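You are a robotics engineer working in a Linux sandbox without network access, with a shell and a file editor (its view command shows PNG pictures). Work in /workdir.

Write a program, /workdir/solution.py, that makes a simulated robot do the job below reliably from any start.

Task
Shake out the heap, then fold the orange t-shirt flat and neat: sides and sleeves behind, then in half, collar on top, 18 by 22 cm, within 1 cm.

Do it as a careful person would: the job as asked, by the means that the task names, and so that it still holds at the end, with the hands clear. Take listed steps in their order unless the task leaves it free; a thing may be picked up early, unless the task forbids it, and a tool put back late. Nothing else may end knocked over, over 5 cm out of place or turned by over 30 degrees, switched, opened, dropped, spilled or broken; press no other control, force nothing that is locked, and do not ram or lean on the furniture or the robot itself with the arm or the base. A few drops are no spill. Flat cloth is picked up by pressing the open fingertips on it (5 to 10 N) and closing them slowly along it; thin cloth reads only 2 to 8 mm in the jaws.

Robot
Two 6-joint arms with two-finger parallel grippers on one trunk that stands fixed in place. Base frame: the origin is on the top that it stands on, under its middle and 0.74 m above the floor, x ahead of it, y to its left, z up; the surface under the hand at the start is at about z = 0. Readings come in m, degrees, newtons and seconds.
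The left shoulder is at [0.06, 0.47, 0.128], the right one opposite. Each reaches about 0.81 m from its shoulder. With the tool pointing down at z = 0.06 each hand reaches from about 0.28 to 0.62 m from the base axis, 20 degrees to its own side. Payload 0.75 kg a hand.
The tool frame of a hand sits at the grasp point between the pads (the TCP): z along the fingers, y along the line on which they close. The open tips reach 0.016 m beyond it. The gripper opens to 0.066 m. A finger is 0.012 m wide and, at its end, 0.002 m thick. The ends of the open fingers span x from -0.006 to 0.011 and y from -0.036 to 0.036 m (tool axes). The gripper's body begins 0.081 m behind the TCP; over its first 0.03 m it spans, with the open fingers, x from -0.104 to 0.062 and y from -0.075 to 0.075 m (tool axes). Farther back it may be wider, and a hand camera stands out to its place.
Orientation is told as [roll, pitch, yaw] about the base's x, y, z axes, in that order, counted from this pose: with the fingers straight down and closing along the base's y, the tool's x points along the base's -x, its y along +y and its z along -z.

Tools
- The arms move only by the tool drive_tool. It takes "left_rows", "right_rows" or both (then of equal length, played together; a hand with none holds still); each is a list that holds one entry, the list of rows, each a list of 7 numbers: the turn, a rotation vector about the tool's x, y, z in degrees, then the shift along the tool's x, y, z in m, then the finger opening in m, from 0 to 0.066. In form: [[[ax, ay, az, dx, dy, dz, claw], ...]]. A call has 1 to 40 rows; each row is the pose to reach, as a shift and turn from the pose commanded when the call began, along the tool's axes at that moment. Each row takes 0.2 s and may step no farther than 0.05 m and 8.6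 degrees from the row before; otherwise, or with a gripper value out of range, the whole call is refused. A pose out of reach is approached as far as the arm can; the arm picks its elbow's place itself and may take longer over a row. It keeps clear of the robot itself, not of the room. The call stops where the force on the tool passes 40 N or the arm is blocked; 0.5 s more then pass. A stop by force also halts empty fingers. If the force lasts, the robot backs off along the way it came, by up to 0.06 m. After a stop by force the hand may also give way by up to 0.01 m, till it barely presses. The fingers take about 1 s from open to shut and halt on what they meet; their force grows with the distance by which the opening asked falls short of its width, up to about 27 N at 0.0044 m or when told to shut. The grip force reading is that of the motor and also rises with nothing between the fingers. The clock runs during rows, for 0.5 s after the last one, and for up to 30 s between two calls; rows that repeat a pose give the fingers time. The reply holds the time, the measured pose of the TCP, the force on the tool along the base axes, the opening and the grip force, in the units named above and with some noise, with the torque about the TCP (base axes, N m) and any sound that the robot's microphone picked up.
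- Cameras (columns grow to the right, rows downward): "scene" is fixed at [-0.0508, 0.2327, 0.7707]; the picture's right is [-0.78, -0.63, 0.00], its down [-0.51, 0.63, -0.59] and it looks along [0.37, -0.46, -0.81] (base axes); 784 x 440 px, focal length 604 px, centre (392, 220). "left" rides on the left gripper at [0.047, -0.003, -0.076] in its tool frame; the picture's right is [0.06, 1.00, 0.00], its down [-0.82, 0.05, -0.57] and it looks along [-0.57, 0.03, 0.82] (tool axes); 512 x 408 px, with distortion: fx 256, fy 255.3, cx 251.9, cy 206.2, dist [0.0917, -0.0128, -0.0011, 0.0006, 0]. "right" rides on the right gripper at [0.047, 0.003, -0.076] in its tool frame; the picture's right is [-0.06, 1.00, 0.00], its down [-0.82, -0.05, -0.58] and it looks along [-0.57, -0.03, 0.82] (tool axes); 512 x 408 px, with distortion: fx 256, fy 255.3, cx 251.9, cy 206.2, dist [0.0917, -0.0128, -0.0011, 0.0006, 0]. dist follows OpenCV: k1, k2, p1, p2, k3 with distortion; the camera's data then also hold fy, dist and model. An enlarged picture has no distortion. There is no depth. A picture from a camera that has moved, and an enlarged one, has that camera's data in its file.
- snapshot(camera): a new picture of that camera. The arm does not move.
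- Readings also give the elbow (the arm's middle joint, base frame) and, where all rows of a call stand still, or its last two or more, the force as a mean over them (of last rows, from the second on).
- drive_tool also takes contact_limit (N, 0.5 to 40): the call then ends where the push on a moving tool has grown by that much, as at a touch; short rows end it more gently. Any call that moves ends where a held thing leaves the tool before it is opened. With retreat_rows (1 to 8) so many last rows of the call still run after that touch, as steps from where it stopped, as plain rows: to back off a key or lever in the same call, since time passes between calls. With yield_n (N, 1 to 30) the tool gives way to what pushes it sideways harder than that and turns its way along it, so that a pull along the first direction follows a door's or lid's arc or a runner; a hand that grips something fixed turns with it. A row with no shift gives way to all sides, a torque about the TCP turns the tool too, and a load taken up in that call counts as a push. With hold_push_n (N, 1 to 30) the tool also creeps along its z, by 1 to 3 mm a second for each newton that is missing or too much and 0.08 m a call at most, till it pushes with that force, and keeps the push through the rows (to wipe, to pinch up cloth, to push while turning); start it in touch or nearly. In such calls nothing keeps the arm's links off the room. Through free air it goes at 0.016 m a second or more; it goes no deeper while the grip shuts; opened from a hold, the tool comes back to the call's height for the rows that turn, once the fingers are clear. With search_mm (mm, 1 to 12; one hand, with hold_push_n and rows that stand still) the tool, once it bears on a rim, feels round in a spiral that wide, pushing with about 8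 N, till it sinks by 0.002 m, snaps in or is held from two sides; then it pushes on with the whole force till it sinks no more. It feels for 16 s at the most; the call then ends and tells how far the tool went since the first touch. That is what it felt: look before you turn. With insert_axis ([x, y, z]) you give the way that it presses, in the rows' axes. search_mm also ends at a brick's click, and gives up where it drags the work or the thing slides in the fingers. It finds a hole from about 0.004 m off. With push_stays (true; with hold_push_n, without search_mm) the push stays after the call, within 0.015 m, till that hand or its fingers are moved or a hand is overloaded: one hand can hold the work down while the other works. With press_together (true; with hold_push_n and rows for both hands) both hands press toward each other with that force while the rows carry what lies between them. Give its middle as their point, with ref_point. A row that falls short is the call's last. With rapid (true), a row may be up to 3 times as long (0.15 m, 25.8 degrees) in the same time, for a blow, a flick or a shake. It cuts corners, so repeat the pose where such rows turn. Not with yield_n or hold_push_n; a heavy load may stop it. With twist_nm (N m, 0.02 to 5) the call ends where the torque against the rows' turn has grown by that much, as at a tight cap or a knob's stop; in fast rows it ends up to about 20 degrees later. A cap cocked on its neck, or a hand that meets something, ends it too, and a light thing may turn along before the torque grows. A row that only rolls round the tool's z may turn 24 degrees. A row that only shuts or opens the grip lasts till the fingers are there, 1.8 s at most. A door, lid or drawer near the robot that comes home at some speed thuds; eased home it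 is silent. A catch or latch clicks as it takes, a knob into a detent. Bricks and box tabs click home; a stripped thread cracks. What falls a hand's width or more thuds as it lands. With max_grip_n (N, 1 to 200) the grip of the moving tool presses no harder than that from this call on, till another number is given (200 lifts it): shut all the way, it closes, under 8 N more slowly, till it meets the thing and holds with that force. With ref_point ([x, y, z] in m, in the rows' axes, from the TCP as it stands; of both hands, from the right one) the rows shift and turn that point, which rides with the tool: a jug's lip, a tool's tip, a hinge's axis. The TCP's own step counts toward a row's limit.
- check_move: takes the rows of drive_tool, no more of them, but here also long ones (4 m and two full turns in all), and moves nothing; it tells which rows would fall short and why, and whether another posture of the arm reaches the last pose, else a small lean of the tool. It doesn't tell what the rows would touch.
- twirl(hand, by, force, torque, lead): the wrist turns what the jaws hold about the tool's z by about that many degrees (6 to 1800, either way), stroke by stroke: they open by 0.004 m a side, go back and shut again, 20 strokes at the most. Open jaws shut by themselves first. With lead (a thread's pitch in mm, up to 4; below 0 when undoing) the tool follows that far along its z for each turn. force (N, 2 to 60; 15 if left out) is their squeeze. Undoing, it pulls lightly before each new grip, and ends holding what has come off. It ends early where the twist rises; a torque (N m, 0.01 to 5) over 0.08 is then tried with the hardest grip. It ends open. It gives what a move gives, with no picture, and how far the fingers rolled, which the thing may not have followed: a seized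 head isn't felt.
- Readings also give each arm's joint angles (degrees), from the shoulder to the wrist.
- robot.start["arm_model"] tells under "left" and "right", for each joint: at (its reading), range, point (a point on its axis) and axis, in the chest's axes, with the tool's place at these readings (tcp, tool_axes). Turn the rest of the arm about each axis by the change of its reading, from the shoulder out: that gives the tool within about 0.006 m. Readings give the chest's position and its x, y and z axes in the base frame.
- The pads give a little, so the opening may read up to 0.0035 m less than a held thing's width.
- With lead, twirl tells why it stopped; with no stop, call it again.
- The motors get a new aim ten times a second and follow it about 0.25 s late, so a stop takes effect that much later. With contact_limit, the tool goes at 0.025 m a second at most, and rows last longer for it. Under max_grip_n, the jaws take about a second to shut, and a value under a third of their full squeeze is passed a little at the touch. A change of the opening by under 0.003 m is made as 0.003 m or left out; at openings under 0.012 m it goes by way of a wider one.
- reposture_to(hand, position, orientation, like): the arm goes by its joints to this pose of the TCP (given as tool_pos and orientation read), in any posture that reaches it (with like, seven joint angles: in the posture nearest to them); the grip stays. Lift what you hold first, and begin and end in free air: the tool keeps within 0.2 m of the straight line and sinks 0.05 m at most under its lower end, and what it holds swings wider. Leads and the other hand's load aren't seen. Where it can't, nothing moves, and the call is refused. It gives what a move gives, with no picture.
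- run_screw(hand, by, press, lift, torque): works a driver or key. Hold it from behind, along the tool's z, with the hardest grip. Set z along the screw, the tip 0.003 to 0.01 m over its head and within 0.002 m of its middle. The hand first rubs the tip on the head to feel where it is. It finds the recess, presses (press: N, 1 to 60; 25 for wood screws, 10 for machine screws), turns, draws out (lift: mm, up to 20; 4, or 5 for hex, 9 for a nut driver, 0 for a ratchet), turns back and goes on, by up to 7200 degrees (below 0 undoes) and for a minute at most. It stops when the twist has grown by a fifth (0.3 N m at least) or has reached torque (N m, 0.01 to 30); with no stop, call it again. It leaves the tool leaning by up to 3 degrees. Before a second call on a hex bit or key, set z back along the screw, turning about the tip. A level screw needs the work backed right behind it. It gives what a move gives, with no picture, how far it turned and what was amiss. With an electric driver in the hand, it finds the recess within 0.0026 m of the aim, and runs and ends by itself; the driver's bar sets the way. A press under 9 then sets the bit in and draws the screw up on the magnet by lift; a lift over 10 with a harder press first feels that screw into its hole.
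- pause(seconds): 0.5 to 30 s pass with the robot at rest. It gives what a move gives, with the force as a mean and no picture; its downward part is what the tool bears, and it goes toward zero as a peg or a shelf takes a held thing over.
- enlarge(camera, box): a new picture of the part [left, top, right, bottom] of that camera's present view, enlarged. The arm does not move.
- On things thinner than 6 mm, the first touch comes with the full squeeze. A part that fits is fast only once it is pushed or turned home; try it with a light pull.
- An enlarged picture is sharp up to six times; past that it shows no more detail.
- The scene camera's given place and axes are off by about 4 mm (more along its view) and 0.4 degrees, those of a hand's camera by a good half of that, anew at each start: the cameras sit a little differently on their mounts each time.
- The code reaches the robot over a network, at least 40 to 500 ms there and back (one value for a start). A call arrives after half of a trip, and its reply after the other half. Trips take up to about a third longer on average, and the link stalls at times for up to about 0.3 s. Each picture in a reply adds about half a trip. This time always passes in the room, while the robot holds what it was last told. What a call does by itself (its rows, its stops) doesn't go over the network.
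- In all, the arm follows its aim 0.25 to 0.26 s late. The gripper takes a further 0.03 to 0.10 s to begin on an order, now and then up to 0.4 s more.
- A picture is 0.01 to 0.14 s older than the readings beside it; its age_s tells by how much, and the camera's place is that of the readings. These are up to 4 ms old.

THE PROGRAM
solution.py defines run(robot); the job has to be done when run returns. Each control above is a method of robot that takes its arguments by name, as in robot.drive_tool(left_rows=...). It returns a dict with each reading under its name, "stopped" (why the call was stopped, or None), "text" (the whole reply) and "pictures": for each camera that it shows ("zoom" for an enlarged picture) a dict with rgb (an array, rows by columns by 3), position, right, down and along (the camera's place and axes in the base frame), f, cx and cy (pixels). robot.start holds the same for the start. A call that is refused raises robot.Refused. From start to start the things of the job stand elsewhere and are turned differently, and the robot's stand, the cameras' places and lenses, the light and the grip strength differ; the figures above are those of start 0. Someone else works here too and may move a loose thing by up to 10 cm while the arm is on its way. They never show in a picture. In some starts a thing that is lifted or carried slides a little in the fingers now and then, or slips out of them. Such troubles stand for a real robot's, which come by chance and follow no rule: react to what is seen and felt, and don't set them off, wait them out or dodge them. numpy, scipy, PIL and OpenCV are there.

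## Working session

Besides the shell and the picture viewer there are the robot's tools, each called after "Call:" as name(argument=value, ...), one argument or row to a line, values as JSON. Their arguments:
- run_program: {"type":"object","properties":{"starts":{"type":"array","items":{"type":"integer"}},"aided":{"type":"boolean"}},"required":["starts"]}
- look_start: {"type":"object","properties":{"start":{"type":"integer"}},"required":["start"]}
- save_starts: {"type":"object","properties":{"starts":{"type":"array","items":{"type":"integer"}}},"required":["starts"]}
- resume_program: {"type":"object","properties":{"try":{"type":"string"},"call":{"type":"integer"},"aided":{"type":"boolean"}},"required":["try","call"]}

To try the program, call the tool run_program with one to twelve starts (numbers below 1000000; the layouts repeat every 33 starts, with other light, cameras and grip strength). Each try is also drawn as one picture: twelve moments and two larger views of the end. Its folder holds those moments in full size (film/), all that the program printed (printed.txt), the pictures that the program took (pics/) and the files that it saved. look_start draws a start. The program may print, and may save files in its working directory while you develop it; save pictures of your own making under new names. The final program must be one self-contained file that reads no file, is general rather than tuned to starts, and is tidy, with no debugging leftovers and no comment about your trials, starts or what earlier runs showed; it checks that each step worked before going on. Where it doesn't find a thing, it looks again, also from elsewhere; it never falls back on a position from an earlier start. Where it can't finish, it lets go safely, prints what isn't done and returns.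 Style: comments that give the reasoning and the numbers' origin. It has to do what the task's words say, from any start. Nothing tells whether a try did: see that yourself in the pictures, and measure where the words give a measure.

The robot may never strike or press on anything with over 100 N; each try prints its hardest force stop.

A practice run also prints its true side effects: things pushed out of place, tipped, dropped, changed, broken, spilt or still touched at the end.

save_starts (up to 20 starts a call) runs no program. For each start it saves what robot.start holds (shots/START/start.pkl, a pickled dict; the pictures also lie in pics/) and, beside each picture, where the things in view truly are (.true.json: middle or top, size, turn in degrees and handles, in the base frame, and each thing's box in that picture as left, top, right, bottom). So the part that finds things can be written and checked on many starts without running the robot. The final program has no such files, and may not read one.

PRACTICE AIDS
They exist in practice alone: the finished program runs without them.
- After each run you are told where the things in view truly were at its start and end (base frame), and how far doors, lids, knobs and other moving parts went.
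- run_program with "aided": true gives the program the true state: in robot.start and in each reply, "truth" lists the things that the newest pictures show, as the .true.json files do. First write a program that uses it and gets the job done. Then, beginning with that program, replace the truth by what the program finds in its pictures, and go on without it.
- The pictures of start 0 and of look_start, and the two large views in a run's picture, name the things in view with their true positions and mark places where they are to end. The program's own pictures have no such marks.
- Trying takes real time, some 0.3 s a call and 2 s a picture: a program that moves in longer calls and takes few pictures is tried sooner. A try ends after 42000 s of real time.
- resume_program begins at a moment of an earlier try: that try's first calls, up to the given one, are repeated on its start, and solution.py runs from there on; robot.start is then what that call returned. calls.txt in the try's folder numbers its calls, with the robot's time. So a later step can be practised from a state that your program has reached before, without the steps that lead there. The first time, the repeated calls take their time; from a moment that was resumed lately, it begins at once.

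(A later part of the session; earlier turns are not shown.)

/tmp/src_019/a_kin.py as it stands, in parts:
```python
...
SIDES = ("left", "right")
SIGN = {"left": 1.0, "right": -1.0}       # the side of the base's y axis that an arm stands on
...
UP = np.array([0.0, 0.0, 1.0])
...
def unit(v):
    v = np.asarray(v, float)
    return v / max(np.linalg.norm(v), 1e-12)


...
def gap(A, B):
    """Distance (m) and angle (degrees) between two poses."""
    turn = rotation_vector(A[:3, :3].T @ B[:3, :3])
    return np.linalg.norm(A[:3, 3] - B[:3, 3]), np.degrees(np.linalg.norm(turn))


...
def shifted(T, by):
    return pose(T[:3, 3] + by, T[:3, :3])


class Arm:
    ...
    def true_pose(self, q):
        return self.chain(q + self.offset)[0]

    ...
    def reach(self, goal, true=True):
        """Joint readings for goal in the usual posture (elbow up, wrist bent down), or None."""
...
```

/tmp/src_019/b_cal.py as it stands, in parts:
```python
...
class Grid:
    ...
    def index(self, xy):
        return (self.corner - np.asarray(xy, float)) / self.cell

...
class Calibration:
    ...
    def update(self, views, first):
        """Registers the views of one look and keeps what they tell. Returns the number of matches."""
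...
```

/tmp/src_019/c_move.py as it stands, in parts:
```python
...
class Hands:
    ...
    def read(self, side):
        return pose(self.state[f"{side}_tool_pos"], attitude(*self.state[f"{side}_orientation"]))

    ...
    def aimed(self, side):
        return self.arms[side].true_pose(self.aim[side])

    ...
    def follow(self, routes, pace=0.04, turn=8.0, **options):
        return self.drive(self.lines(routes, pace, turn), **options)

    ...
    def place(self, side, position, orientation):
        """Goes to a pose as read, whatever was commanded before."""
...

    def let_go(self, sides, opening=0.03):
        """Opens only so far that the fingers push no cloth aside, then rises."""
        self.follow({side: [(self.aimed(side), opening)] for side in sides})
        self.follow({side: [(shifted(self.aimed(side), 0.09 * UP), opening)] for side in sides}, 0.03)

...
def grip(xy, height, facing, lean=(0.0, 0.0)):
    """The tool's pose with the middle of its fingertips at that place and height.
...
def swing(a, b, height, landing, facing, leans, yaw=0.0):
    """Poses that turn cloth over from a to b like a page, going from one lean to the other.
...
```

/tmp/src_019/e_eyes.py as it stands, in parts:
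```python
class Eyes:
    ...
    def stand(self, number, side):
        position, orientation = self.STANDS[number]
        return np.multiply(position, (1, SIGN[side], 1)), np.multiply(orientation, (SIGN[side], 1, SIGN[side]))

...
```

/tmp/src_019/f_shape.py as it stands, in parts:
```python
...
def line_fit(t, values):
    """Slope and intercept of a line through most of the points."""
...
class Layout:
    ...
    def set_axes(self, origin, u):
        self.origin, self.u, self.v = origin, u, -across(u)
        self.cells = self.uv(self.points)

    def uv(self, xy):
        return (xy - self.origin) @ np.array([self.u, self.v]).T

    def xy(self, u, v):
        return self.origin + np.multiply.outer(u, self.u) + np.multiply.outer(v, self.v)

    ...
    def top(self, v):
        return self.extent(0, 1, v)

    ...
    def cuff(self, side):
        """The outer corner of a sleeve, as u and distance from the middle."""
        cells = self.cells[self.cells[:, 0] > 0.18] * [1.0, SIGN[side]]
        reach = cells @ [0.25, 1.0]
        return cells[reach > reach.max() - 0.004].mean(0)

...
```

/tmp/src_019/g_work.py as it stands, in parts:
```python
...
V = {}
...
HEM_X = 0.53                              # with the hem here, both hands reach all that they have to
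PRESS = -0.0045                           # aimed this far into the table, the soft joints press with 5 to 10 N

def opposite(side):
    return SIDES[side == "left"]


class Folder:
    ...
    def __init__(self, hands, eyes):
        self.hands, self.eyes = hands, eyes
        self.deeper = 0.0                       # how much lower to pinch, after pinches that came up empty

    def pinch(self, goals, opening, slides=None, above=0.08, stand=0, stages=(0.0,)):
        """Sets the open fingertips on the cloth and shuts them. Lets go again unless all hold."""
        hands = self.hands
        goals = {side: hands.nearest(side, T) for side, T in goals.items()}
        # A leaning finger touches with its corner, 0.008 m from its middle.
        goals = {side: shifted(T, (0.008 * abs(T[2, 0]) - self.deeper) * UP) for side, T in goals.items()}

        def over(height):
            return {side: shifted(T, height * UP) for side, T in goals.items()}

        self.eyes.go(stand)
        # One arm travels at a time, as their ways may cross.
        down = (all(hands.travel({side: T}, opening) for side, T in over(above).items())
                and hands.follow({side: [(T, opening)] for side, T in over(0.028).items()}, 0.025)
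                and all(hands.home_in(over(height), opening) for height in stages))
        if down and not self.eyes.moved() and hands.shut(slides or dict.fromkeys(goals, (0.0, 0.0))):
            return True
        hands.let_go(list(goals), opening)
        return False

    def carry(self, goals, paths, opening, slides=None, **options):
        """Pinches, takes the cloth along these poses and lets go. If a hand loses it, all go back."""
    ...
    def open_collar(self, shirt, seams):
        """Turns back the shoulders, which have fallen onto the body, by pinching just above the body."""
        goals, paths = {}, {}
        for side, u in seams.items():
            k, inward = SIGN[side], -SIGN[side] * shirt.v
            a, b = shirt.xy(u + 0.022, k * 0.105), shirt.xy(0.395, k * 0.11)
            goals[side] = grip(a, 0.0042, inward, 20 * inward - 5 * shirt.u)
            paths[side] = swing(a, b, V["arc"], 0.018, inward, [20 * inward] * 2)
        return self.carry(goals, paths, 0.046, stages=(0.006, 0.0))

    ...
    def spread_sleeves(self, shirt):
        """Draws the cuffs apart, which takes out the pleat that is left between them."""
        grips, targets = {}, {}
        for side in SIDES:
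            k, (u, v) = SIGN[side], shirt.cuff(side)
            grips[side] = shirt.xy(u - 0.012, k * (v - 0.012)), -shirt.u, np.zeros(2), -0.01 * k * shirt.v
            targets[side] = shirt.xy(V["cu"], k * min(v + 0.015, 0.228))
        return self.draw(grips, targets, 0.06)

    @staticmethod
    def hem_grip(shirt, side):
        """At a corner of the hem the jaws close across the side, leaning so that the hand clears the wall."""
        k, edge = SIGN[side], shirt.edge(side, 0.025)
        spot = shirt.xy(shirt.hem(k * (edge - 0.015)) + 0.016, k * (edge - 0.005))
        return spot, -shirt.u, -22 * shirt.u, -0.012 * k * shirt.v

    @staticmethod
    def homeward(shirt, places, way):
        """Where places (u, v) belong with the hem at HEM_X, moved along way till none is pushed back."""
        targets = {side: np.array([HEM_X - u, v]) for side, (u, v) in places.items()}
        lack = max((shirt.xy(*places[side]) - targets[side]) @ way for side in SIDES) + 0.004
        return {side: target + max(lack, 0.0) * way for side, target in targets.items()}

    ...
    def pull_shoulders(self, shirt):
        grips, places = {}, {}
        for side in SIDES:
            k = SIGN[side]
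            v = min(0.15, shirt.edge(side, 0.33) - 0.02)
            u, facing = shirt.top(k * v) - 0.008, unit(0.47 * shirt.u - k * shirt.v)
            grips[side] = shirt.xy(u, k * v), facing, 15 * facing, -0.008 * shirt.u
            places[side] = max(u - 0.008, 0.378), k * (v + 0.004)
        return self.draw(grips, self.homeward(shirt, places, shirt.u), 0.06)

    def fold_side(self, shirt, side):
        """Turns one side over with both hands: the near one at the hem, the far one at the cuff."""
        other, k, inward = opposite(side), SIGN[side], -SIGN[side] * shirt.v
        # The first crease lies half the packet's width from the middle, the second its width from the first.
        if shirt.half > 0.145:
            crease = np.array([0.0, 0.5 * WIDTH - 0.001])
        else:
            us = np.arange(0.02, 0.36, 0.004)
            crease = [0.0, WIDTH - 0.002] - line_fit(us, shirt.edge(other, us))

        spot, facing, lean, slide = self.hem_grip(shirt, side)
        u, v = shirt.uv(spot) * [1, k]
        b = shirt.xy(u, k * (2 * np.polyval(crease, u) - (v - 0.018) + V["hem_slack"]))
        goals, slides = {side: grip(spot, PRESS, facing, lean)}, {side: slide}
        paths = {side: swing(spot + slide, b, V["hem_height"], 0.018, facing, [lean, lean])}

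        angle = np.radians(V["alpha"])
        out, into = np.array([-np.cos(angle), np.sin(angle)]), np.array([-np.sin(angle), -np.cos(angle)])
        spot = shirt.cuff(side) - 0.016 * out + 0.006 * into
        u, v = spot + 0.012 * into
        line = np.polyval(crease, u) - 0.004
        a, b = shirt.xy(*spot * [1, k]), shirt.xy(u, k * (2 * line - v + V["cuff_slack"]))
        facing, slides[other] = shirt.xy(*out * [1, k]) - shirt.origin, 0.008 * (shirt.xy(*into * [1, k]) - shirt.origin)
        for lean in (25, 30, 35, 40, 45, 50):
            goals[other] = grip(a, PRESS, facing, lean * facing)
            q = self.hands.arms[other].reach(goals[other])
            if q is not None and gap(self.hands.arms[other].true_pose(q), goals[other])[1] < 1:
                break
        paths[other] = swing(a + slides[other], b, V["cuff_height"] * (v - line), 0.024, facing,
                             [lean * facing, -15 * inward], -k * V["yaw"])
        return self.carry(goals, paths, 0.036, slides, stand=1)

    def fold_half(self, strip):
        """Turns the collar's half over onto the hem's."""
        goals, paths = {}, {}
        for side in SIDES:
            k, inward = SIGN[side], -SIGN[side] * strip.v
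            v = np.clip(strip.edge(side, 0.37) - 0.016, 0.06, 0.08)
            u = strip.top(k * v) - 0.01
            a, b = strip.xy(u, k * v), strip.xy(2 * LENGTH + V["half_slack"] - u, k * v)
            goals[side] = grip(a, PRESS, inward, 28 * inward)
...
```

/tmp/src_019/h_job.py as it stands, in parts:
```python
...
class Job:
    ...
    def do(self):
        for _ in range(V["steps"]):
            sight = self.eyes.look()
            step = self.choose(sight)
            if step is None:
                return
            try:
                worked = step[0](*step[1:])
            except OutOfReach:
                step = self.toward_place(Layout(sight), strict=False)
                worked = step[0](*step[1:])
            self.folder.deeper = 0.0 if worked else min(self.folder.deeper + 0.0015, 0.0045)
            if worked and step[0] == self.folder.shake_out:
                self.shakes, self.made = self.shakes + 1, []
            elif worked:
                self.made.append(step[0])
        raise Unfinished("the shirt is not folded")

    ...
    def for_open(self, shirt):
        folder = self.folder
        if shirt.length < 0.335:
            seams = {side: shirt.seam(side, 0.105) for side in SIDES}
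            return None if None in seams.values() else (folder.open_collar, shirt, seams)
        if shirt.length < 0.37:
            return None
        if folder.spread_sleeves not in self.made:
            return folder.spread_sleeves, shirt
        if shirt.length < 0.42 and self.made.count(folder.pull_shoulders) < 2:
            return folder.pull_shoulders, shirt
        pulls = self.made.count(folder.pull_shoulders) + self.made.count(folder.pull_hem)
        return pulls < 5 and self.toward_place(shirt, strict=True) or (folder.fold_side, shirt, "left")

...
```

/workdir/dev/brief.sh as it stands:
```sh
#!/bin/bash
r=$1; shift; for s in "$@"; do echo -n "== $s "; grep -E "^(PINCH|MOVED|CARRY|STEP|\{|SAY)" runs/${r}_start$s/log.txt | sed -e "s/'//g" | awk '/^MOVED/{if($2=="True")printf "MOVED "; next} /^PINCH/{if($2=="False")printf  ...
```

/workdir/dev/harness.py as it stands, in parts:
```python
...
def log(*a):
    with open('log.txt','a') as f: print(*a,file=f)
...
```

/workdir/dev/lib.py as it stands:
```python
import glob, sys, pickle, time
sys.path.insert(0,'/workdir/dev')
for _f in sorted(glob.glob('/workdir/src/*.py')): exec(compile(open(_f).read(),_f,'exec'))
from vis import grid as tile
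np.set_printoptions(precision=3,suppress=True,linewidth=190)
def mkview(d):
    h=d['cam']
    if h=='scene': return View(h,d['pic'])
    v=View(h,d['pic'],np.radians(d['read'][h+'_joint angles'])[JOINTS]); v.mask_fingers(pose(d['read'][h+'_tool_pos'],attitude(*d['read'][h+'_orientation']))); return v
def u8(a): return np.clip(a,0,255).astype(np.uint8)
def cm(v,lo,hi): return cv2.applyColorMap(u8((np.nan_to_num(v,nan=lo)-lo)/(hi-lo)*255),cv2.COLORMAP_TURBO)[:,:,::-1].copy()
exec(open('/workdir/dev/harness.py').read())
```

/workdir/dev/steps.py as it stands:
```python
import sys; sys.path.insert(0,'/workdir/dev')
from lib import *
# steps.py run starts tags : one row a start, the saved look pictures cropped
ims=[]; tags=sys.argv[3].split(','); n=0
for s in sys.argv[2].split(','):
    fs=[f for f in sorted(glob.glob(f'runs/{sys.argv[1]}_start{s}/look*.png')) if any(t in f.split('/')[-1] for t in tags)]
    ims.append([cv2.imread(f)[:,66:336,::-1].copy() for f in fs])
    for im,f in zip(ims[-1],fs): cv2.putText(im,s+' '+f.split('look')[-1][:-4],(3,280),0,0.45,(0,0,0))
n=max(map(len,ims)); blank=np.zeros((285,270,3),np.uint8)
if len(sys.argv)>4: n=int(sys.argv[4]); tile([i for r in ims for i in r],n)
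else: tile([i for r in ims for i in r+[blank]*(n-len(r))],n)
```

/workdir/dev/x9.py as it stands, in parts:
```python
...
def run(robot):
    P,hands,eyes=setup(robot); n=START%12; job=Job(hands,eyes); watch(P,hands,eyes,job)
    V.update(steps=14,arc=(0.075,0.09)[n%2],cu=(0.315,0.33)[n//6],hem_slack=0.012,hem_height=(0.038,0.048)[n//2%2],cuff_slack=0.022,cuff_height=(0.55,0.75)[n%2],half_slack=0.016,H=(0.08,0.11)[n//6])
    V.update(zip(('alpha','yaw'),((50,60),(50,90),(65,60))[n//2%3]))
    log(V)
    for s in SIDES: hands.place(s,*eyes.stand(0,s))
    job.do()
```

```bash
cd /workdir; python3 dev/edges.py 019 12 13 14 15 16 17 18 19 20 21 22 23; bash dev/brief.sh 019 12 13 14 15 16 17 18 19 20 21 22 23; rm -f /tmp/m.png; python3 dev/steps.py 019 12,15,17,20 sidel,sider,half,end
```

```text
 12 first  80  76  74  74  69  68  65  66  75  80 z38 | strip 183 180 177 180 181 179 172 169 174 177 z36 | end 196 197 189 189 190 len 205 201 199 197 195 true 186 199 197 187 z46
 13 first  77  77  79  77  76  77  77  80  83  87 z35 | strip 198 185 184 173 172 167 164 163 165 163 z47 | end 197 191 191 185 175 len 215 213 209 215 227 true 213 205 209 170 z51
 14 first  82  79  81  81  79  81  75  74  77  84 z36 | strip 188 184 180 172 166 164 160 158 164 170 z50
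 15 first  77  87  83  78  79  79  75  74  80  84 z33 | strip 185 191 179 179 173 169 167 165 171 175 z42 | end 193 201 193 187 180 len 195 199 203 205 209 true 204 201 196 176 z44
 16 first  72  76  78  78  82  80  78  80  90  92 z37 | strip 182 183 175 171 161 157 157 160 163 163 z51 | end 183 189 187 179 175 len 206 207 207 203 211 true 200 189 203 160 z51
 17 first  79  81  79  76  73  68  73  77  86  92 z36 | strip 193 187 179 177 169 163 165 167 177 183 z45 | end 200 203 197 195 193 len 201 203 207 203 205 true 203 201 198 186 z49
 18 first  73  71  74  75  74  73  73  70  78  78 z36 | strip 189 179 177 169 170 168 160 154 162 162 z48 | end 189 187 187 186 181 len 203 206 221 209 216 true 196 196 168 213 z50
 19 first  73  71  75  79  83  87  79  79  76  77 z39 | strip 189 178 176 173 169 169 165 164 163 159 z51 | end 198 197 190 188 182 len 204 204 212 210 224 true 191 197 175 218 z45
 20 first  83  85  81  79  79  78  76  76  78  82 z36 | strip 175 175 177 177 175 176 169 167 173 175 z44 | end 185 187 190 181 177 len 203 201 203 201 206 true 202 181 202 174 z46
 21 first  89 100  99  97  93  94  95  94  97  97 z35 | strip 171 179 177 175 171 169 169 169 177 183 z45 | end 187 193 191 183 181 len 211 199 203 203 208 true 204 181 206 178 z51
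 22 first  73  76  77  77  76  73  65  64  68  69 z37 | strip 184 181 181 177 176 176 167 167 171 172 z47 | end 189 191 191 187 181 len 208 203 207 206 207 true 207 187 204 172 z46
 23 first  77  78  75  72  69  66  63  62  65  65 z37 | strip 177 173 173 171 171 169 165 161 167 163 z44 | end 199 193 189 184 180 len 203 202 204 206 208 true 203 202 196 176 z47
== 12 {steps: 14, arc: .075, cu: .315, hem_slack: .012, hem_height: .038, cuff_slack: .022, cuff_height: .55, half_slack: .016, H: .08, alpha: 50, yaw: 60}
SH(.072 .230 [.262,-.18] 54.2°) O(.157 .319 [.547,-.029] 1.3°) C(.158 .425 [.535,-.036] 12.8°) S(.158 .416 [.53,-.035] 12.9°) H(.158 .429 [.478,.013] .3°) Fl(.156 .427 [.527,.003] .6°) Fr(.116 .428 [.525,-.023] -4.1°) HALF(.090 .431 [.53,-0.] -3.7°) end(.097 .205 [.53,-.006] -2.5°) RECT [.205 .206]
== 13 {steps: 14, arc: .09, cu: .315, hem_slack: .012, hem_height: .038, cuff_slack: .022, cuff_height: .75, half_slack: .016, H: .08, alpha: 50, yaw: 60}
SH(.078 .207 [.402,-.056] 47.2°) O(.156 .304 [.533,-.025] 9.9°) C(.157 .424 [.514,-.015] 1.2°) S(.159 .415 [.506,-.018] 11.2°) H(.158 .421 [.454,.025] -.6°) Fl(.157 .423 [.529,-.001] .8°) Fr(.118 .425 [.53,-.029] -2.1°) HALF(.090 .426 [.53,.001] 3.6°) EMPTY[.0042,.0] CF HALF(.091 .417 [.524,.002] 2.7°) EMPTY[.0036,.0006] CF HALF(.091 .412 [.525,.002] 2.7°) end(.094 .219 [.546,.007] -.2°) RECT [.198 .226]
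== 14 {steps: 14, arc: .075, cu: .315, hem_slack: .012, hem_height: .048, cuff_slack: .022, cuff_height: .55, half_slack: .016, H: .08, alpha: 50, yaw: 90}
SH(.079 .211 [.338,-.132] 48.1°) O(.158 .304 [.548,-.021] 5.8°) C(.157 .425 [.535,-.019] 5.7°) EMPTY[.0027,.0016] CF C(.157 .425 [.535,-.018] 5.4°) S(.158 .413 [.525,-.024] 6.5°) H(.158 .425 [.493,-.005] 1.9°) Fl(.157 .432 [.531,-.007] .6°) Fr(.119 .430 [.529,-.033] -1.1°) HALF(.089 .426 [.522,-.013] 5.6°) EMPTY[.0,.0019] CF HALF(.090 .425 [.521,-.013] 6.1°) EMPTY[.0,.0019] CF HALF(.090 .425 [.521,-.012] 5.9°) EMPTY[.0005,.0024] CF HALF(.090 .427 [.521,-.012] 5.9°) EMPTY[.0,.0038] CF HALF(.090 .425 [.521,-.012] 6.1°) EMPTY[.0,.003] CF HALF(.090 .425 [.521,-.012] 5.9°) EMPTY[.0,.0027] CF 
== 15 {steps: 14, arc: .09, cu: .315, hem_slack: .012, hem_height: .048, cuff_slack: .022, cuff_height: .75, half_slack: .016, H: .08, alpha: 50, yaw: 90}
SH(.074 .224 [.287,.026] 29.1°) O(.158 .309 [.546,-.021] 7.2°) C(.158 .431 [.536,-.019] 8.2°) S(.160 .424 [.533,-.02] 8.7°) H(.159 .433 [.496,.001] 1.2°) Fl(.158 .435 [.528,.001] 1.6°) Fr(.119 .437 [.529,-.03] .5°) HALF(.091 .438 [.529,-0.] 1.5°) end(.095 .208 [.537,.005] -1.0°) RECT [.201 .214]
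== 16 {steps: 14, arc: .075, cu: .315, hem_slack: .012, hem_height: .038, cuff_slack: .022, cuff_height: .55, half_slack: .016, H: .08, alpha: 65, yaw: 60}
SH(.075 .234 [.319,-.033] 5.4°) O(.158 .302 [.544,-.023] 5.6°) C(.158 .426 [.536,-.02] 6.4°) S(.159 .414 [.527,-.015] 6.8°) H(.158 .425 [.497,.009] .6°) Fl(.157 .428 [.527,-.003] 1.7°) Fr(.117 .426 [.524,-.026] -2.9°) HALF(.087 .427 [.52,-.004] 1.8°) end(.092 .209 [.525,-.004] 1.2°) RECT [.192 .215]
== 17 {steps: 14, arc: .09, cu: .315, hem_slack: .012, hem_height: .038, cuff_slack: .022, cuff_height: .75, half_slack: .016, H: .08, alpha: 65, yaw: 60}
SH(.075 .234 [.388,-.023] 42.4°) O(.157 .300 [.537,-.016] 7.3°) C(.159 .423 [.528,-.004] 6.9°) S(.160 .417 [.523,-.003] 7.7°) H(.159 .428 [.489,.013] -.5°) Fl(.158 .433 [.531,-.003] .5°) Fr(.118 .425 [.527,-.02] -6.4°) HALF(.091 .425 [.522,-.002] .7°) end(.099 .210 [.528,.001] -2.1°) RECT [.202 .212]
== 18 {steps: 14, arc: .075, cu: .33, hem_slack: .012, hem_height: .048, cuff_slack: .022, cuff_height: .55, half_slack: .016, H: .11, alpha: 50, yaw: 60}
SH(.077 .206 [.317,-.023] 32.7°) O(.157 .307 [.54,-.021] 8.1°) C(.157 .427 [.524,-.028] 1.9°) S(.160 .411 [.502,-.046] 14.7°) S(.159 .393 [.454,.017] .5°) H(.159 .375 [.429,.018] -2.9°) Fl(.157 .440 [.53,-.004] 1.5°) Fr(.116 .439 [.53,-.03] -2.3°) HALF(.088 .438 [.528,-.007] 2.9°) EMPTY[.0,.0041] CF HALF(.091 .433 [.519,-.011] 4.1°) end(.093 .220 [.524,-.008] 2.6°) RECT [.193 .223]
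== 19 {steps: 14, arc: .09, cu: .33, hem_slack: .012, hem_height: .048, cuff_slack: .022, cuff_height: .75, half_slack: .016, H: .11, alpha: 50, yaw: 60}
SH(.075 .211 [.414,.04] 42.0°) O(.157 .306 [.542,-.026] 8.9°) C(.157 .420 [.522,-.011] 9.2°) S(.158 .412 [.497,-.006] 11.1°) S(.156 .394 [.451,.024] -1.7°) H(.157 .381 [.42,.021] -3.8°) Fl(.155 .428 [.529,-.008] 1.7°) Fr(.117 .426 [.53,-.031] -.8°) HALF(.088 .427 [.524,-.011] 8.9°) end(.096 .214 [.536,-.012] 6.4°) RECT [.2 .226]
== 20 {steps: 14, arc: .075, cu: .33, hem_slack: .012, hem_height: .038, cuff_slack: .022, cuff_height: .55, half_slack: .016, H: .11, alpha: 50, yaw: 90}
SH(.074 .232 [.332,-.052] 46.0°) O(.158 .315 [.539,-.027] 1.3°) C(.158 .423 [.524,-.026] 11.8°) S(.159 .417 [.509,-.038] 13.7°) S(.158 .414 [.467,.004] 2.6°) H(.157 .387 [.439,.008] -.9°) Fl(.157 .429 [.525,.002] .9°) Fr(.120 .430 [.525,-.023] -1.6°) HALF(.088 .434 [.528,-.001] -.2°) end(.093 .206 [.529,-.005] 1.9°) RECT [.19 .206]
== 21 {steps: 14, arc: .09, cu: .33, hem_slack: .012, hem_height: .038, cuff_slack: .022, cuff_height: .75, half_slack: .016, H: .11, alpha: 50, yaw: 90}
SH(.080 .215 [.367,-.004] 35.5°) O(.158 .302 [.546,-.024] 5.4°) C(.159 .424 [.54,-.019] 6.4°) S(.159 .415 [.52,-.01] 7.1°) H(.159 .427 [.487,.002] 2.3°) Fl(.158 .425 [.528,-.002] 1.4°) Fr(.128 .425 [.528,-.019] -1.8°) HALF(.088 .426 [.53,.021] .4°) end(.094 .209 [.542,.022] .4°) RECT [.194 .21]
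== 22 {steps: 14, arc: .075, cu: .33, hem_slack: .012, hem_height: .048, cuff_slack: .022, cuff_height: .55, half_slack: .016, H: .11, alpha: 65, yaw: 60}
SH(.075 .229 [.308,-.012] 46.3°) O(.157 .307 [.541,-.018] 8.4°) C(.157 .422 [.532,-.014] 9.2°) S(.157 .403 [.506,-.02] 12.1°) S(.157 .409 [.46,.01] .4°) H(.156 .386 [.433,.016] -3.4°) Fl(.156 .431 [.529,-.002] .9°) Fr(.118 .428 [.529,-.025] -1.9°) HALF(.090 .427 [.529,-.004] 3.2°) end(.094 .210 [.549,.003] -2.1°) RECT [.193 .211]
== 23 {steps: 14, arc: .09, cu: .33, hem_slack: .012, hem_height: .048, cuff_slack: .022, cuff_height: .75, half_slack: .016, H: .11, alpha: 65, yaw: 60}
SH(.079 .210 [.415,-.035] 38.7°) O(.158 .301 [.542,-.023] 5.8°) C(.157 .429 [.527,-.009] 4.9°) S(.159 .425 [.514,-.012] 6.8°) H(.157 .434 [.484,.008] -.2°) Fl(.158 .432 [.527,.004] -1.2°) Fr(.117 .433 [.527,-.027] -3.6°) HALF(.086 .432 [.525,-0.] -1.1°) CF HALF(.091 .435 [.52,0.] -1.3°) end(.094 .209 [.53,.012] -4.4°) RECT [.202 .211]
```

View /tmp/m.png

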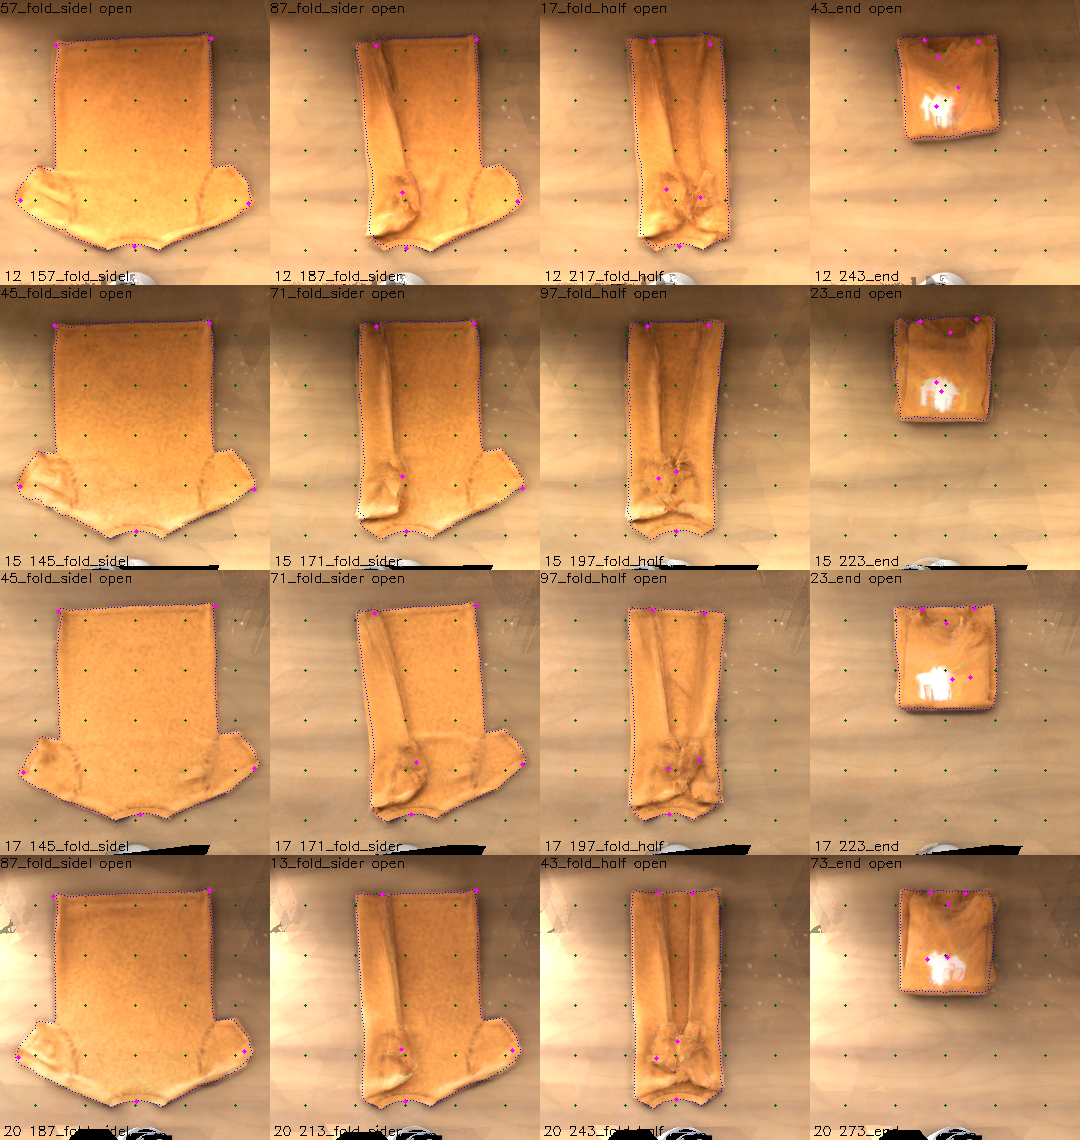

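```bash
cd /workdir; cp -r src /tmp/src_019; python3 - <<'EOF'
import re
def sub(path, old, new):
    s=open(path).read(); assert s.count(old)==1,(path,old,s.count(old)); open(path,'w').write(s.replace(old,new))
g='src/g_work.py'
sub(g,"PRESS = -0.0045  ","PRESS = -0.003   ")
sub(g,"""        self.deeper = 0.0                       # how much lower to pinch, after pinches that came up empty
""","""        self.misses = 0                         # failed attempts in a row, up to 3: each pinches lower and farther in
        self.half = None                        # half the open shirt's width
""")
sub(g,"(0.008 * abs(T[2, 0]) - self.deeper) * UP","(0.008 * abs(T[2, 0]) - 0.001 * self.misses) * UP")
sub(g,"""        hands.let_go(list(goals), opening)
        return False

    def carry""","""        hands.let_go(list(goals), opening, ease=0.012)
        return False

    def carry""")
sub(g,"""            grips[side] = shirt.xy(u - 0.012, k * (v - 0.012)), -shirt.u""","""            grips[side] = shirt.xy(u - 0.012, k * (v - 0.012 - self.bite())), -shirt.u""")
sub(g,'''shirt.xy(V["cu"], k''','''shirt.xy(0.315, k''')
sub(g,'''V["arc"]''','''0.08''')
sub(g,'''    @staticmethod
    def hem_grip(shirt, side):''','''    def hem_grip(self, shirt, side):''')
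sub(g,'''k * (edge - 0.005))''','''k * (edge - 0.005 - self.bite()))''')
sub(g,'''    def pinch(self''','''    def bite(self):
        return 0.003 * self.misses

    def pinch(self''')
sub(g,'''        return {side: target + max(lack, 0.0) * way for side, target in targets.items()}''','''        # Nearer than 0.115 m, the collar would meet the trunk's foot.
        room = (min(target[0] for target in targets.values()) - 0.115) / max(-way[0], 1e-3)
        return {side: target + max(min(lack, room), 0.0) * way for side, target in targets.items()}''')
sub(g,"shirt.top(k * v) - 0.008, unit","shirt.top(k * v) - 0.008 - self.bite(), unit")
s=open(g).read(); s=s[:s.index("    def fold_side")]+'''    def fold_side(self, shirt, side):
        """Turns one side over with both hands: the near one at the hem, the far one at the cuff."""
        hem_crease, top_crease = V["hem"], V["top"]
        if shirt.half > 0.145:
            self.half = shirt.half
        else:
            # The second crease makes up for what the first is off by.
            shirt.align(side, self.half)
            first = [np.median(shirt.edge(opposite(side), np.linspace(*span, 15))) for span in ((0.02, 0.14), (0.22, 0.36))]
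            hem_crease -= np.clip(0.6 * (first[0] - hem_crease + 0.009), -0.006, 0.018)
            top_crease -= np.clip(first[1] - top_crease + 0.001, -0.012, 0.018)
        other, k, inward = opposite(side), SIGN[side], -SIGN[side] * shirt.v

        spot, facing, lean, slide = self.hem_grip(shirt, side)
        u, v = shirt.uv(spot) * [1, k]
        b = shirt.xy(u, k * (2 * hem_crease - v + 0.038))
        goals, slides = {side: grip(spot, PRESS, facing, lean)}, {side: slide}
        paths = {side: swing(spot + slide, b, 0.043, 0.018, facing, [lean, lean])}

        angle = np.radians(V["alpha"])
        out, into = np.array([-np.cos(angle), np.sin(angle)]), np.array([-np.sin(angle), -np.cos(angle)])
        spot = shirt.cuff(side) - (0.016 + self.bite()) * out + 0.006 * into
        u, v = spot + 0.012 * into
        a, b = shirt.xy(*spot * [1, k]), shirt.xy(u, k * (2 * top_crease - v + 0.044))
        facing, slides[other] = shirt.xy(*out * [1, k]) - shirt.origin, 0.008 * (shirt.xy(*into * [1, k]) - shirt.origin)
        for lean in (25, 30, 35, 40, 45, 50):
            goals[other] = grip(a, PRESS, facing, lean * facing)
            q = self.hands.arms[other].reach(goals[other])
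            if q is not None and gap(self.hands.arms[other].true_pose(q), goals[other])[1] < 1:
                break
        paths[other] = swing(a + slides[other], b, 0.65 * (v - top_crease), 0.024, facing,
                             [lean * facing, -15 * inward], -k * V["yaw"])
        return self.carry(goals, paths, 0.036, slides, stand=1)

    def fold_half(self, strip):
        """Turns the collar's half over onto the hem's."""
        edges = {side: np.median(strip.edge(side, np.linspace(0.36, 0.39, 7))) for side in SIDES}
        half, goals, paths = sum(edges.values()) / 2 - 0.02 - self.bite(), {}, {}
        for side in SIDES:
            k, inward = SIGN[side], -SIGN[side] * strip.v
            v = k * (edges[side] - 0.02 - self.bite())
            u = strip.top(v) - 0.02 - self.bite()
            a, b = strip.xy(u, v), strip.xy(V["sum"] - (u - 0.027), k * half)
            goals[side] = grip(a, PRESS + 0.003, inward, 28 * inward)
            paths[side] = swing(a, b, 0.095, 0.04, inward, [28 * inward] * 2)
        return self.carry(goals, paths, 0.054, dict.fromkeys(SIDES, -0.008 * strip.u))
'''
open(g,'w').write(s)
sub('src/c_move.py','''    def let_go(self, sides, opening=0.03):
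        """Opens only so far that the fingers push no cloth aside, then rises."""
        self.follow({side: [(self.aimed(side), opening)] for side in sides})''','''    def let_go(self, sides, opening=0.03, ease=0.0):
        """Opens only so far that the fingers push no cloth aside, easing off by so much; then rises."""
        self.follow({side: [(shifted(self.aimed(side), ease * UP), opening)] for side in sides})''')
sub('src/f_shape.py','''    def uv(self, xy):''','''    def align(self, side, half):
        """Lays the axes along the edge of that side, half inside it: the body's middle, with the other side folded."""
        us = np.arange(0.03, 0.20, 0.004)
        slope, edge = line_fit(us, SIGN[side] * self.edge(side, us))
        self.set_axes(self.xy(0.0, edge - SIGN[side] * half), unit(self.u + slope * self.v))

    def uv(self, xy):''')
h='src/h_job.py'
sub(h,"self.folder.deeper = 0.0 if worked else min(self.folder.deeper + 0.0015, 0.0045)","self.folder.misses = 0 if worked else min(self.folder.misses + 1, 3)")
sub(h,'''        if folder.spread_sleeves not in self.made:
            return folder.spread_sleeves, shirt
        if shirt.length < 0.42 and self.made.count(folder.pull_shoulders) < 2:
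            return folder.pull_shoulders, shirt
''','''        for step in (folder.spread_sleeves, folder.pull_shoulders, folder.pull_hem):
            if step not in self.made:
                return step, shirt
        if shirt.length < 0.415 and self.made[-1] == folder.pull_hem and self.made.count(folder.pull_shoulders) < 2:
            return folder.pull_shoulders, shirt
''')
s=open('dev/x9.py').read()
s=s[:s.index("    V.update(steps")]+'''    V.update(steps=16,hem=(0.082,0.078)[n%2],top=0.082,sum=0.454)
    V.update(zip(('alpha','yaw'),((50,90),(65,105),(65,125))[n//2%3]))
    log(V)
    for s in SIDES: hands.place(s,*eyes.stand(0,s))
    job.do()
'''
open('dev/x10.py','w').write(s)
EOF
bash dev/mk.sh dev/x10.py; R=runs/019_start12; python3 dev/dry.py dev/x10.py $R/look015_shake_out.pkl $R/look040_open_collar.pkl $R/look067_spread_sleeves.pkl $R/look097_pull_shoulders.pkl $R/look127_pull_hem.pkl $R/look157_fold_sidel.pkl $R/look187_fold_sider.pkl $R/look217_fold_half.pkl $R/look243_end.pkl
```

```text
STEP shake_out half 0.072 len 0.230 crooked 0.036 at [ 0.262 -0.18 ] turn 54.2 over 0.012 0.003 white 0 rect [0.16  0.237]
STEP open_collar half 0.157 len 0.319 crooked 0.008 at [ 0.547 -0.029] turn 10.3 over 0.072 0.091 white 54 rect [0.302 0.483]
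STEP spread_sleeves half 0.158 len 0.425 crooked 0.006 at [ 0.535 -0.036] turn 12.8 over 0.075 0.087 white 0 rect [0.426 0.477]
STEP pull_shoulders half 0.158 len 0.416 crooked 0.006 at [ 0.53  -0.035] turn 12.9 over 0.082 0.083 white 0 rect [0.415 0.481]
STEP pull_hem half 0.158 len 0.429 crooked 0.008 at [0.478 0.013] turn 0.3 over 0.076 0.087 white 0 rect [0.426 0.478]
STEP fold_sidel half 0.156 len 0.427 crooked 0.007 at [0.527 0.003] turn 0.6 over 0.077 0.082 white 0 rect [0.43  0.472]
STEP fold_sider half 0.116 len 0.428 crooked 0.003 at [ 0.525 -0.023] turn -4.1 over 0.006 0.07 white 0 rect [0.308 0.432]
STEP fold_half half 0.090 len 0.431 crooked 0.002 at [ 0.53 -0.  ] turn -3.7 over 0.006 0.002 white 0 rect [0.184 0.431]
STEP end half 0.097 len 0.205 crooked 0.005 at [ 0.53  -0.006] turn -2.5 over 0.007 0.005 white 561 rect [0.205 0.206]
0 ok 840 4.6
3 ok 844 4.3
5 ok 852 3.6
```

Call:
run_program(
  starts=[24,25,26,27,28,29,30,31,44,33,34,35],
  aided=true,
)

```text
start 24: the program ran to its end; ended at 325 s after 223 calls; force stops 0; side effects: none; picture: runs/020_start24/film.png
truly, at the start (base frame, m): orange t-shirt middle [0.303, 0.001, 0.032], its own corners (two of the hem, then the upper outer ends) [[0.232, -0.035, 0.001], [0.295, 0.001, 0.001], [0.388, -0.07, 0.001], [0.222, 0.049, 0.001]], the middle of its top edge [0.389, 0.013, 0.005], 20% lying open
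truly, at the end (base frame, m): orange t-shirt middle [0.414, 0.009, 0.015], its own corners (two of the hem, then the upper outer ends) [[0.522, 0.051, 0.018], [0.525, -0.03, 0.016], [0.4, 0.029, 0.01], [0.422, -0.018, 0.016]], the middle of its top edge [0.496, 0.001, 0.007], 27% lying open

start 25: the program ran to its end; ended at 353 s after 243 calls; force stops 0; side effects: none; picture: runs/020_start25/film.png
truly, at the start (base frame, m): orange t-shirt middle [0.264, -0.094, 0.032], its own corners (two of the hem, then the upper outer ends) [[0.185, -0.089, 0.001], [0.258, -0.09, 0.001], [0.301, -0.198, 0.001], [0.219, -0.011, 0.001]], the middle of its top edge [0.344, -0.127, 0.005], 21% lying open
truly, at the end (base frame, m): orange t-shirt middle [0.419, 0.011, 0.016], its own corners (two of the hem, then the upper outer ends) [[0.518, 0.032, 0.014], [0.52, -0.008, 0.012], [0.414, -0.023, 0.011], [0.401, 0.055, 0.008]], the middle of its top edge [0.514, 0.015, 0.01], 24% lying open

start 26: the program ran to its end; ended at 395 s after 223 calls; force stops 0; side effects: none; picture: runs/020_start26/film.png
truly, at the start (base frame, m): orange t-shirt middle [0.267, 0.017, 0.032], its own corners (two of the hem, then the upper outer ends) [[0.189, 0.005, 0.001], [0.26, 0.02, 0.001], [0.326, -0.076, 0.001], [0.205, 0.089, 0.001]], the middle of its top edge [0.353, 0.003, 0.005], 21% lying open
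truly, at the end (base frame, m): orange t-shirt middle [0.414, 0.019, 0.015], its own corners (two of the hem, then the upper outer ends) [[0.522, 0.039, 0.012], [0.534, -0.002, 0.017], [0.379, -0.015, 0.01], [0.405, 0.085, 0.011]], the middle of its top edge [0.476, 0.01, 0.012], 26% lying open

start 27: the program ran to its end; ended at 354 s after 235 calls; force stops 0; side effects: none; picture: runs/020_start27/film.png
truly, at the start (base frame, m): orange t-shirt middle [0.328, 0.039, 0.032], its own corners (two of the hem, then the upper outer ends) [[0.249, 0.034, 0.001], [0.321, 0.043, 0.001], [0.378, -0.059, 0.001], [0.272, 0.116, 0.001]], the middle of its top edge [0.412, 0.017, 0.005], 21% lying open
truly, at the end (base frame, m): orange t-shirt middle [0.403, 0.003, 0.015], its own corners (two of the hem, then the upper outer ends) [[0.513, 0.046, 0.016], [0.516, -0.014, 0.024], [0.394, -0.02, 0.011], [0.385, 0.025, 0.013]], the middle of its top edge [0.479, 0.011, 0.009], 26% lying open

start 28: the program ran to its end; ended at 330 s after 223 calls; force stops 0; side effects: none; picture: runs/020_start28/film.png
truly, at the start (base frame, m): orange t-shirt middle [0.29, -0.021, 0.032], its own corners (two of the hem, then the upper outer ends) [[0.212, -0.035, 0.001], [0.283, -0.018, 0.001], [0.352, -0.112, 0.001], [0.225, 0.049, 0.001]], the middle of its top edge [0.376, -0.032, 0.005], 21% lying open
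truly, at the end (base frame, m): orange t-shirt middle [0.401, 0.016, 0.016], its own corners (two of the hem, then the upper outer ends) [[0.516, 0.045, 0.016], [0.517, -0.029, 0.015], [0.367, 0.002, 0.009], [0.384, 0.04, 0.015]], the middle of its top edge [0.485, 0.012, 0.006], 27% lying open

start 29: the program ran to its end; ended at 343 s after 226 calls; force stops 0; side effects: none; picture: runs/020_start29/film.png
truly, at the start (base frame, m): orange t-shirt middle [0.194, 0.043, 0.032], its own corners (two of the hem, then the upper outer ends) [[0.117, 0.022, 0.001], [0.187, 0.045, 0.001], [0.262, -0.044, 0.001], [0.125, 0.107, 0.001]], the middle of its top edge [0.281, 0.037, 0.005], 20% lying open
truly, at the end (base frame, m): orange t-shirt middle [0.406, 0.015, 0.017], its own corners (two of the hem, then the upper outer ends) [[0.52, 0.049, 0.022], [0.523, 0.001, 0.021], [0.391, -0.029, 0.009], [0.376, 0.064, 0.009]], the middle of its top edge [0.454, 0.001, 0.011], 27% lying open

start 30: the program ran to its end; ended at 419 s after 239 calls; force stops 0; side effects: none; picture: runs/020_start30/film.png
truly, at the start (base frame, m): orange t-shirt middle [0.312, 0.037, 0.032], its own corners (two of the hem, then the upper outer ends) [[0.233, 0.046, 0.001], [0.306, 0.041, 0.001], [0.343, -0.07, 0.001], [0.271, 0.122, 0.001]], the middle of its top edge [0.39, -0.001, 0.005], 21% lying open
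truly, at the end (base frame, m): orange t-shirt middle [0.41, 0.0, 0.015], its own corners (two of the hem, then the upper outer ends) [[0.533, 0.014, 0.016], [0.531, -0.024, 0.016], [0.383, -0.002, 0.018], [0.403, 0.02, 0.019]], the middle of its top edge [0.481, -0.025, 0.019], 26% lying open

start 31: the program ran to its end; ended at 332 s after 239 calls; force stops 0; side effects: none; picture: runs/020_start31/film.png
truly, at the start (base frame, m): orange t-shirt middle [0.287, 0.042, 0.032], its own corners (two of the hem, then the upper outer ends) [[0.208, 0.041, 0.001], [0.281, 0.046, 0.001], [0.332, -0.059, 0.001], [0.236, 0.122, 0.001]], the middle of its top edge [0.37, 0.015, 0.005], 21% lying open
truly, at the end (base frame, m): orange t-shirt middle [0.412, -0.013, 0.015], its own corners (two of the hem, then the upper outer ends) [[0.524, 0.008, 0.012], [0.531, -0.036, 0.018], [0.4, -0.012, 0.013], [0.407, 0.036, 0.009]], the middle of its top edge [0.488, -0.017, 0.013], 26% lying open

start 44: the program ran to its end; ended at 320 s after 223 calls; force stops 0; side effects: none; picture: runs/020_start44/film.png
truly, at the start (base frame, m): orange t-shirt middle [0.293, -0.008, 0.032], its own corners (two of the hem, then the upper outer ends) [[0.215, -0.023, 0.001], [0.286, -0.006, 0.001], [0.354, -0.101, 0.001], [0.229, 0.061, 0.001]], the middle of its top edge [0.379, -0.021, 0.005], 21% lying open
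truly, at the end (base frame, m): orange t-shirt middle [0.407, 0.009, 0.016], its own corners (two of the hem, then the upper outer ends) [[0.521, 0.034, 0.01], [0.525, -0.023, 0.019], [0.392, -0.018, 0.008], [0.38, 0.056, 0.009]], the middle of its top edge [0.485, 0.009, 0.006], 27% lying open

start 33: the program crashed; ended at 612 s after 386 calls; force stops 4, the hardest at 60 N; side effects: none; picture: runs/020_start33/film.png
truly, at the start (base frame, m): orange t-shirt middle [0.208, -0.078, 0.032], its own corners (two of the hem, then the upper outer ends) [[0.128, -0.077, 0.001], [0.201, -0.074, 0.001], [0.249, -0.18, 0.001], [0.159, 0.003, 0.001]], the middle of its top edge [0.29, -0.107, 0.005], 21% lying open
truly, at the end (base frame, m): orange t-shirt middle [0.322, -0.175, 0.035], its own corners (two of the hem, then the upper outer ends) [[0.19, -0.103, 0.002], [0.271, -0.17, 0.009], [0.381, -0.182, 0.046], [0.23, -0.145, 0.018]], the middle of its top edge [0.271, -0.168, 0.068], 18% lying open
Traceback (most recent call last):
  File "solution.py", line 1231, in run
    job.do()
    ~~~~~~^^
  File "solution.py", line 1088, in do
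    raise Unfinished("the shirt is not folded")
<run_path>.Unfinished: the shirt is not folded

start 34: the program crashed; ended at 669 s after 393 calls; force stops 0; side effects: none; picture: runs/020_start34/film.png
truly, at the start (base frame, m): orange t-shirt middle [0.302, 0.021, 0.032], its own corners (two of the hem, then the upper outer ends) [[0.228, -0.007, 0.001], [0.295, 0.022, 0.001], [0.379, -0.059, 0.001], [0.227, 0.078, 0.001]], the middle of its top edge [0.389, 0.024, 0.005], 21% lying open
truly, at the end (base frame, m): orange t-shirt middle [0.317, -0.072, 0.012], its own corners (two of the hem, then the upper outer ends) [[0.265, 0.18, 0.012], [0.429, -0.016, 0.007], [0.268, -0.209, 0.022], [0.447, 0.012, 0.001]], the middle of its top edge [0.344, -0.208, 0.002], 38% lying open
Traceback (most recent call last):
  File "solution.py", line 1231, in run
    job.do()
    ~~~~~~^^
  File "solution.py", line 1088, in do
    raise Unfinished("the shirt is not folded")
<run_path>.Unfinished: the shirt is not folded

start 35: the program ran to its end; ended at 330 s after 232 calls; force stops 0; side effects: none; picture: runs/020_start35/film.png
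truly, at the start (base frame, m): orange t-shirt middle [0.203, 0.095, 0.032], its own corners (two of the hem, then the upper outer ends) [[0.125, 0.08, 0.001], [0.196, 0.097, 0.001], [0.265, 0.003, 0.001], [0.138, 0.164, 0.001]], the middle of its top edge [0.289, 0.083, 0.005], 20% lying open
truly, at the end (base frame, m): orange t-shirt middle [0.404, 0.009, 0.015], its own corners (two of the hem, then the upper outer ends) [[0.523, 0.045, 0.017], [0.521, -0.019, 0.02], [0.375, 0.003, 0.008], [0.39, 0.008, 0.023]], the middle of its top edge [0.471, -0.006, 0.013], 26% lying open
```

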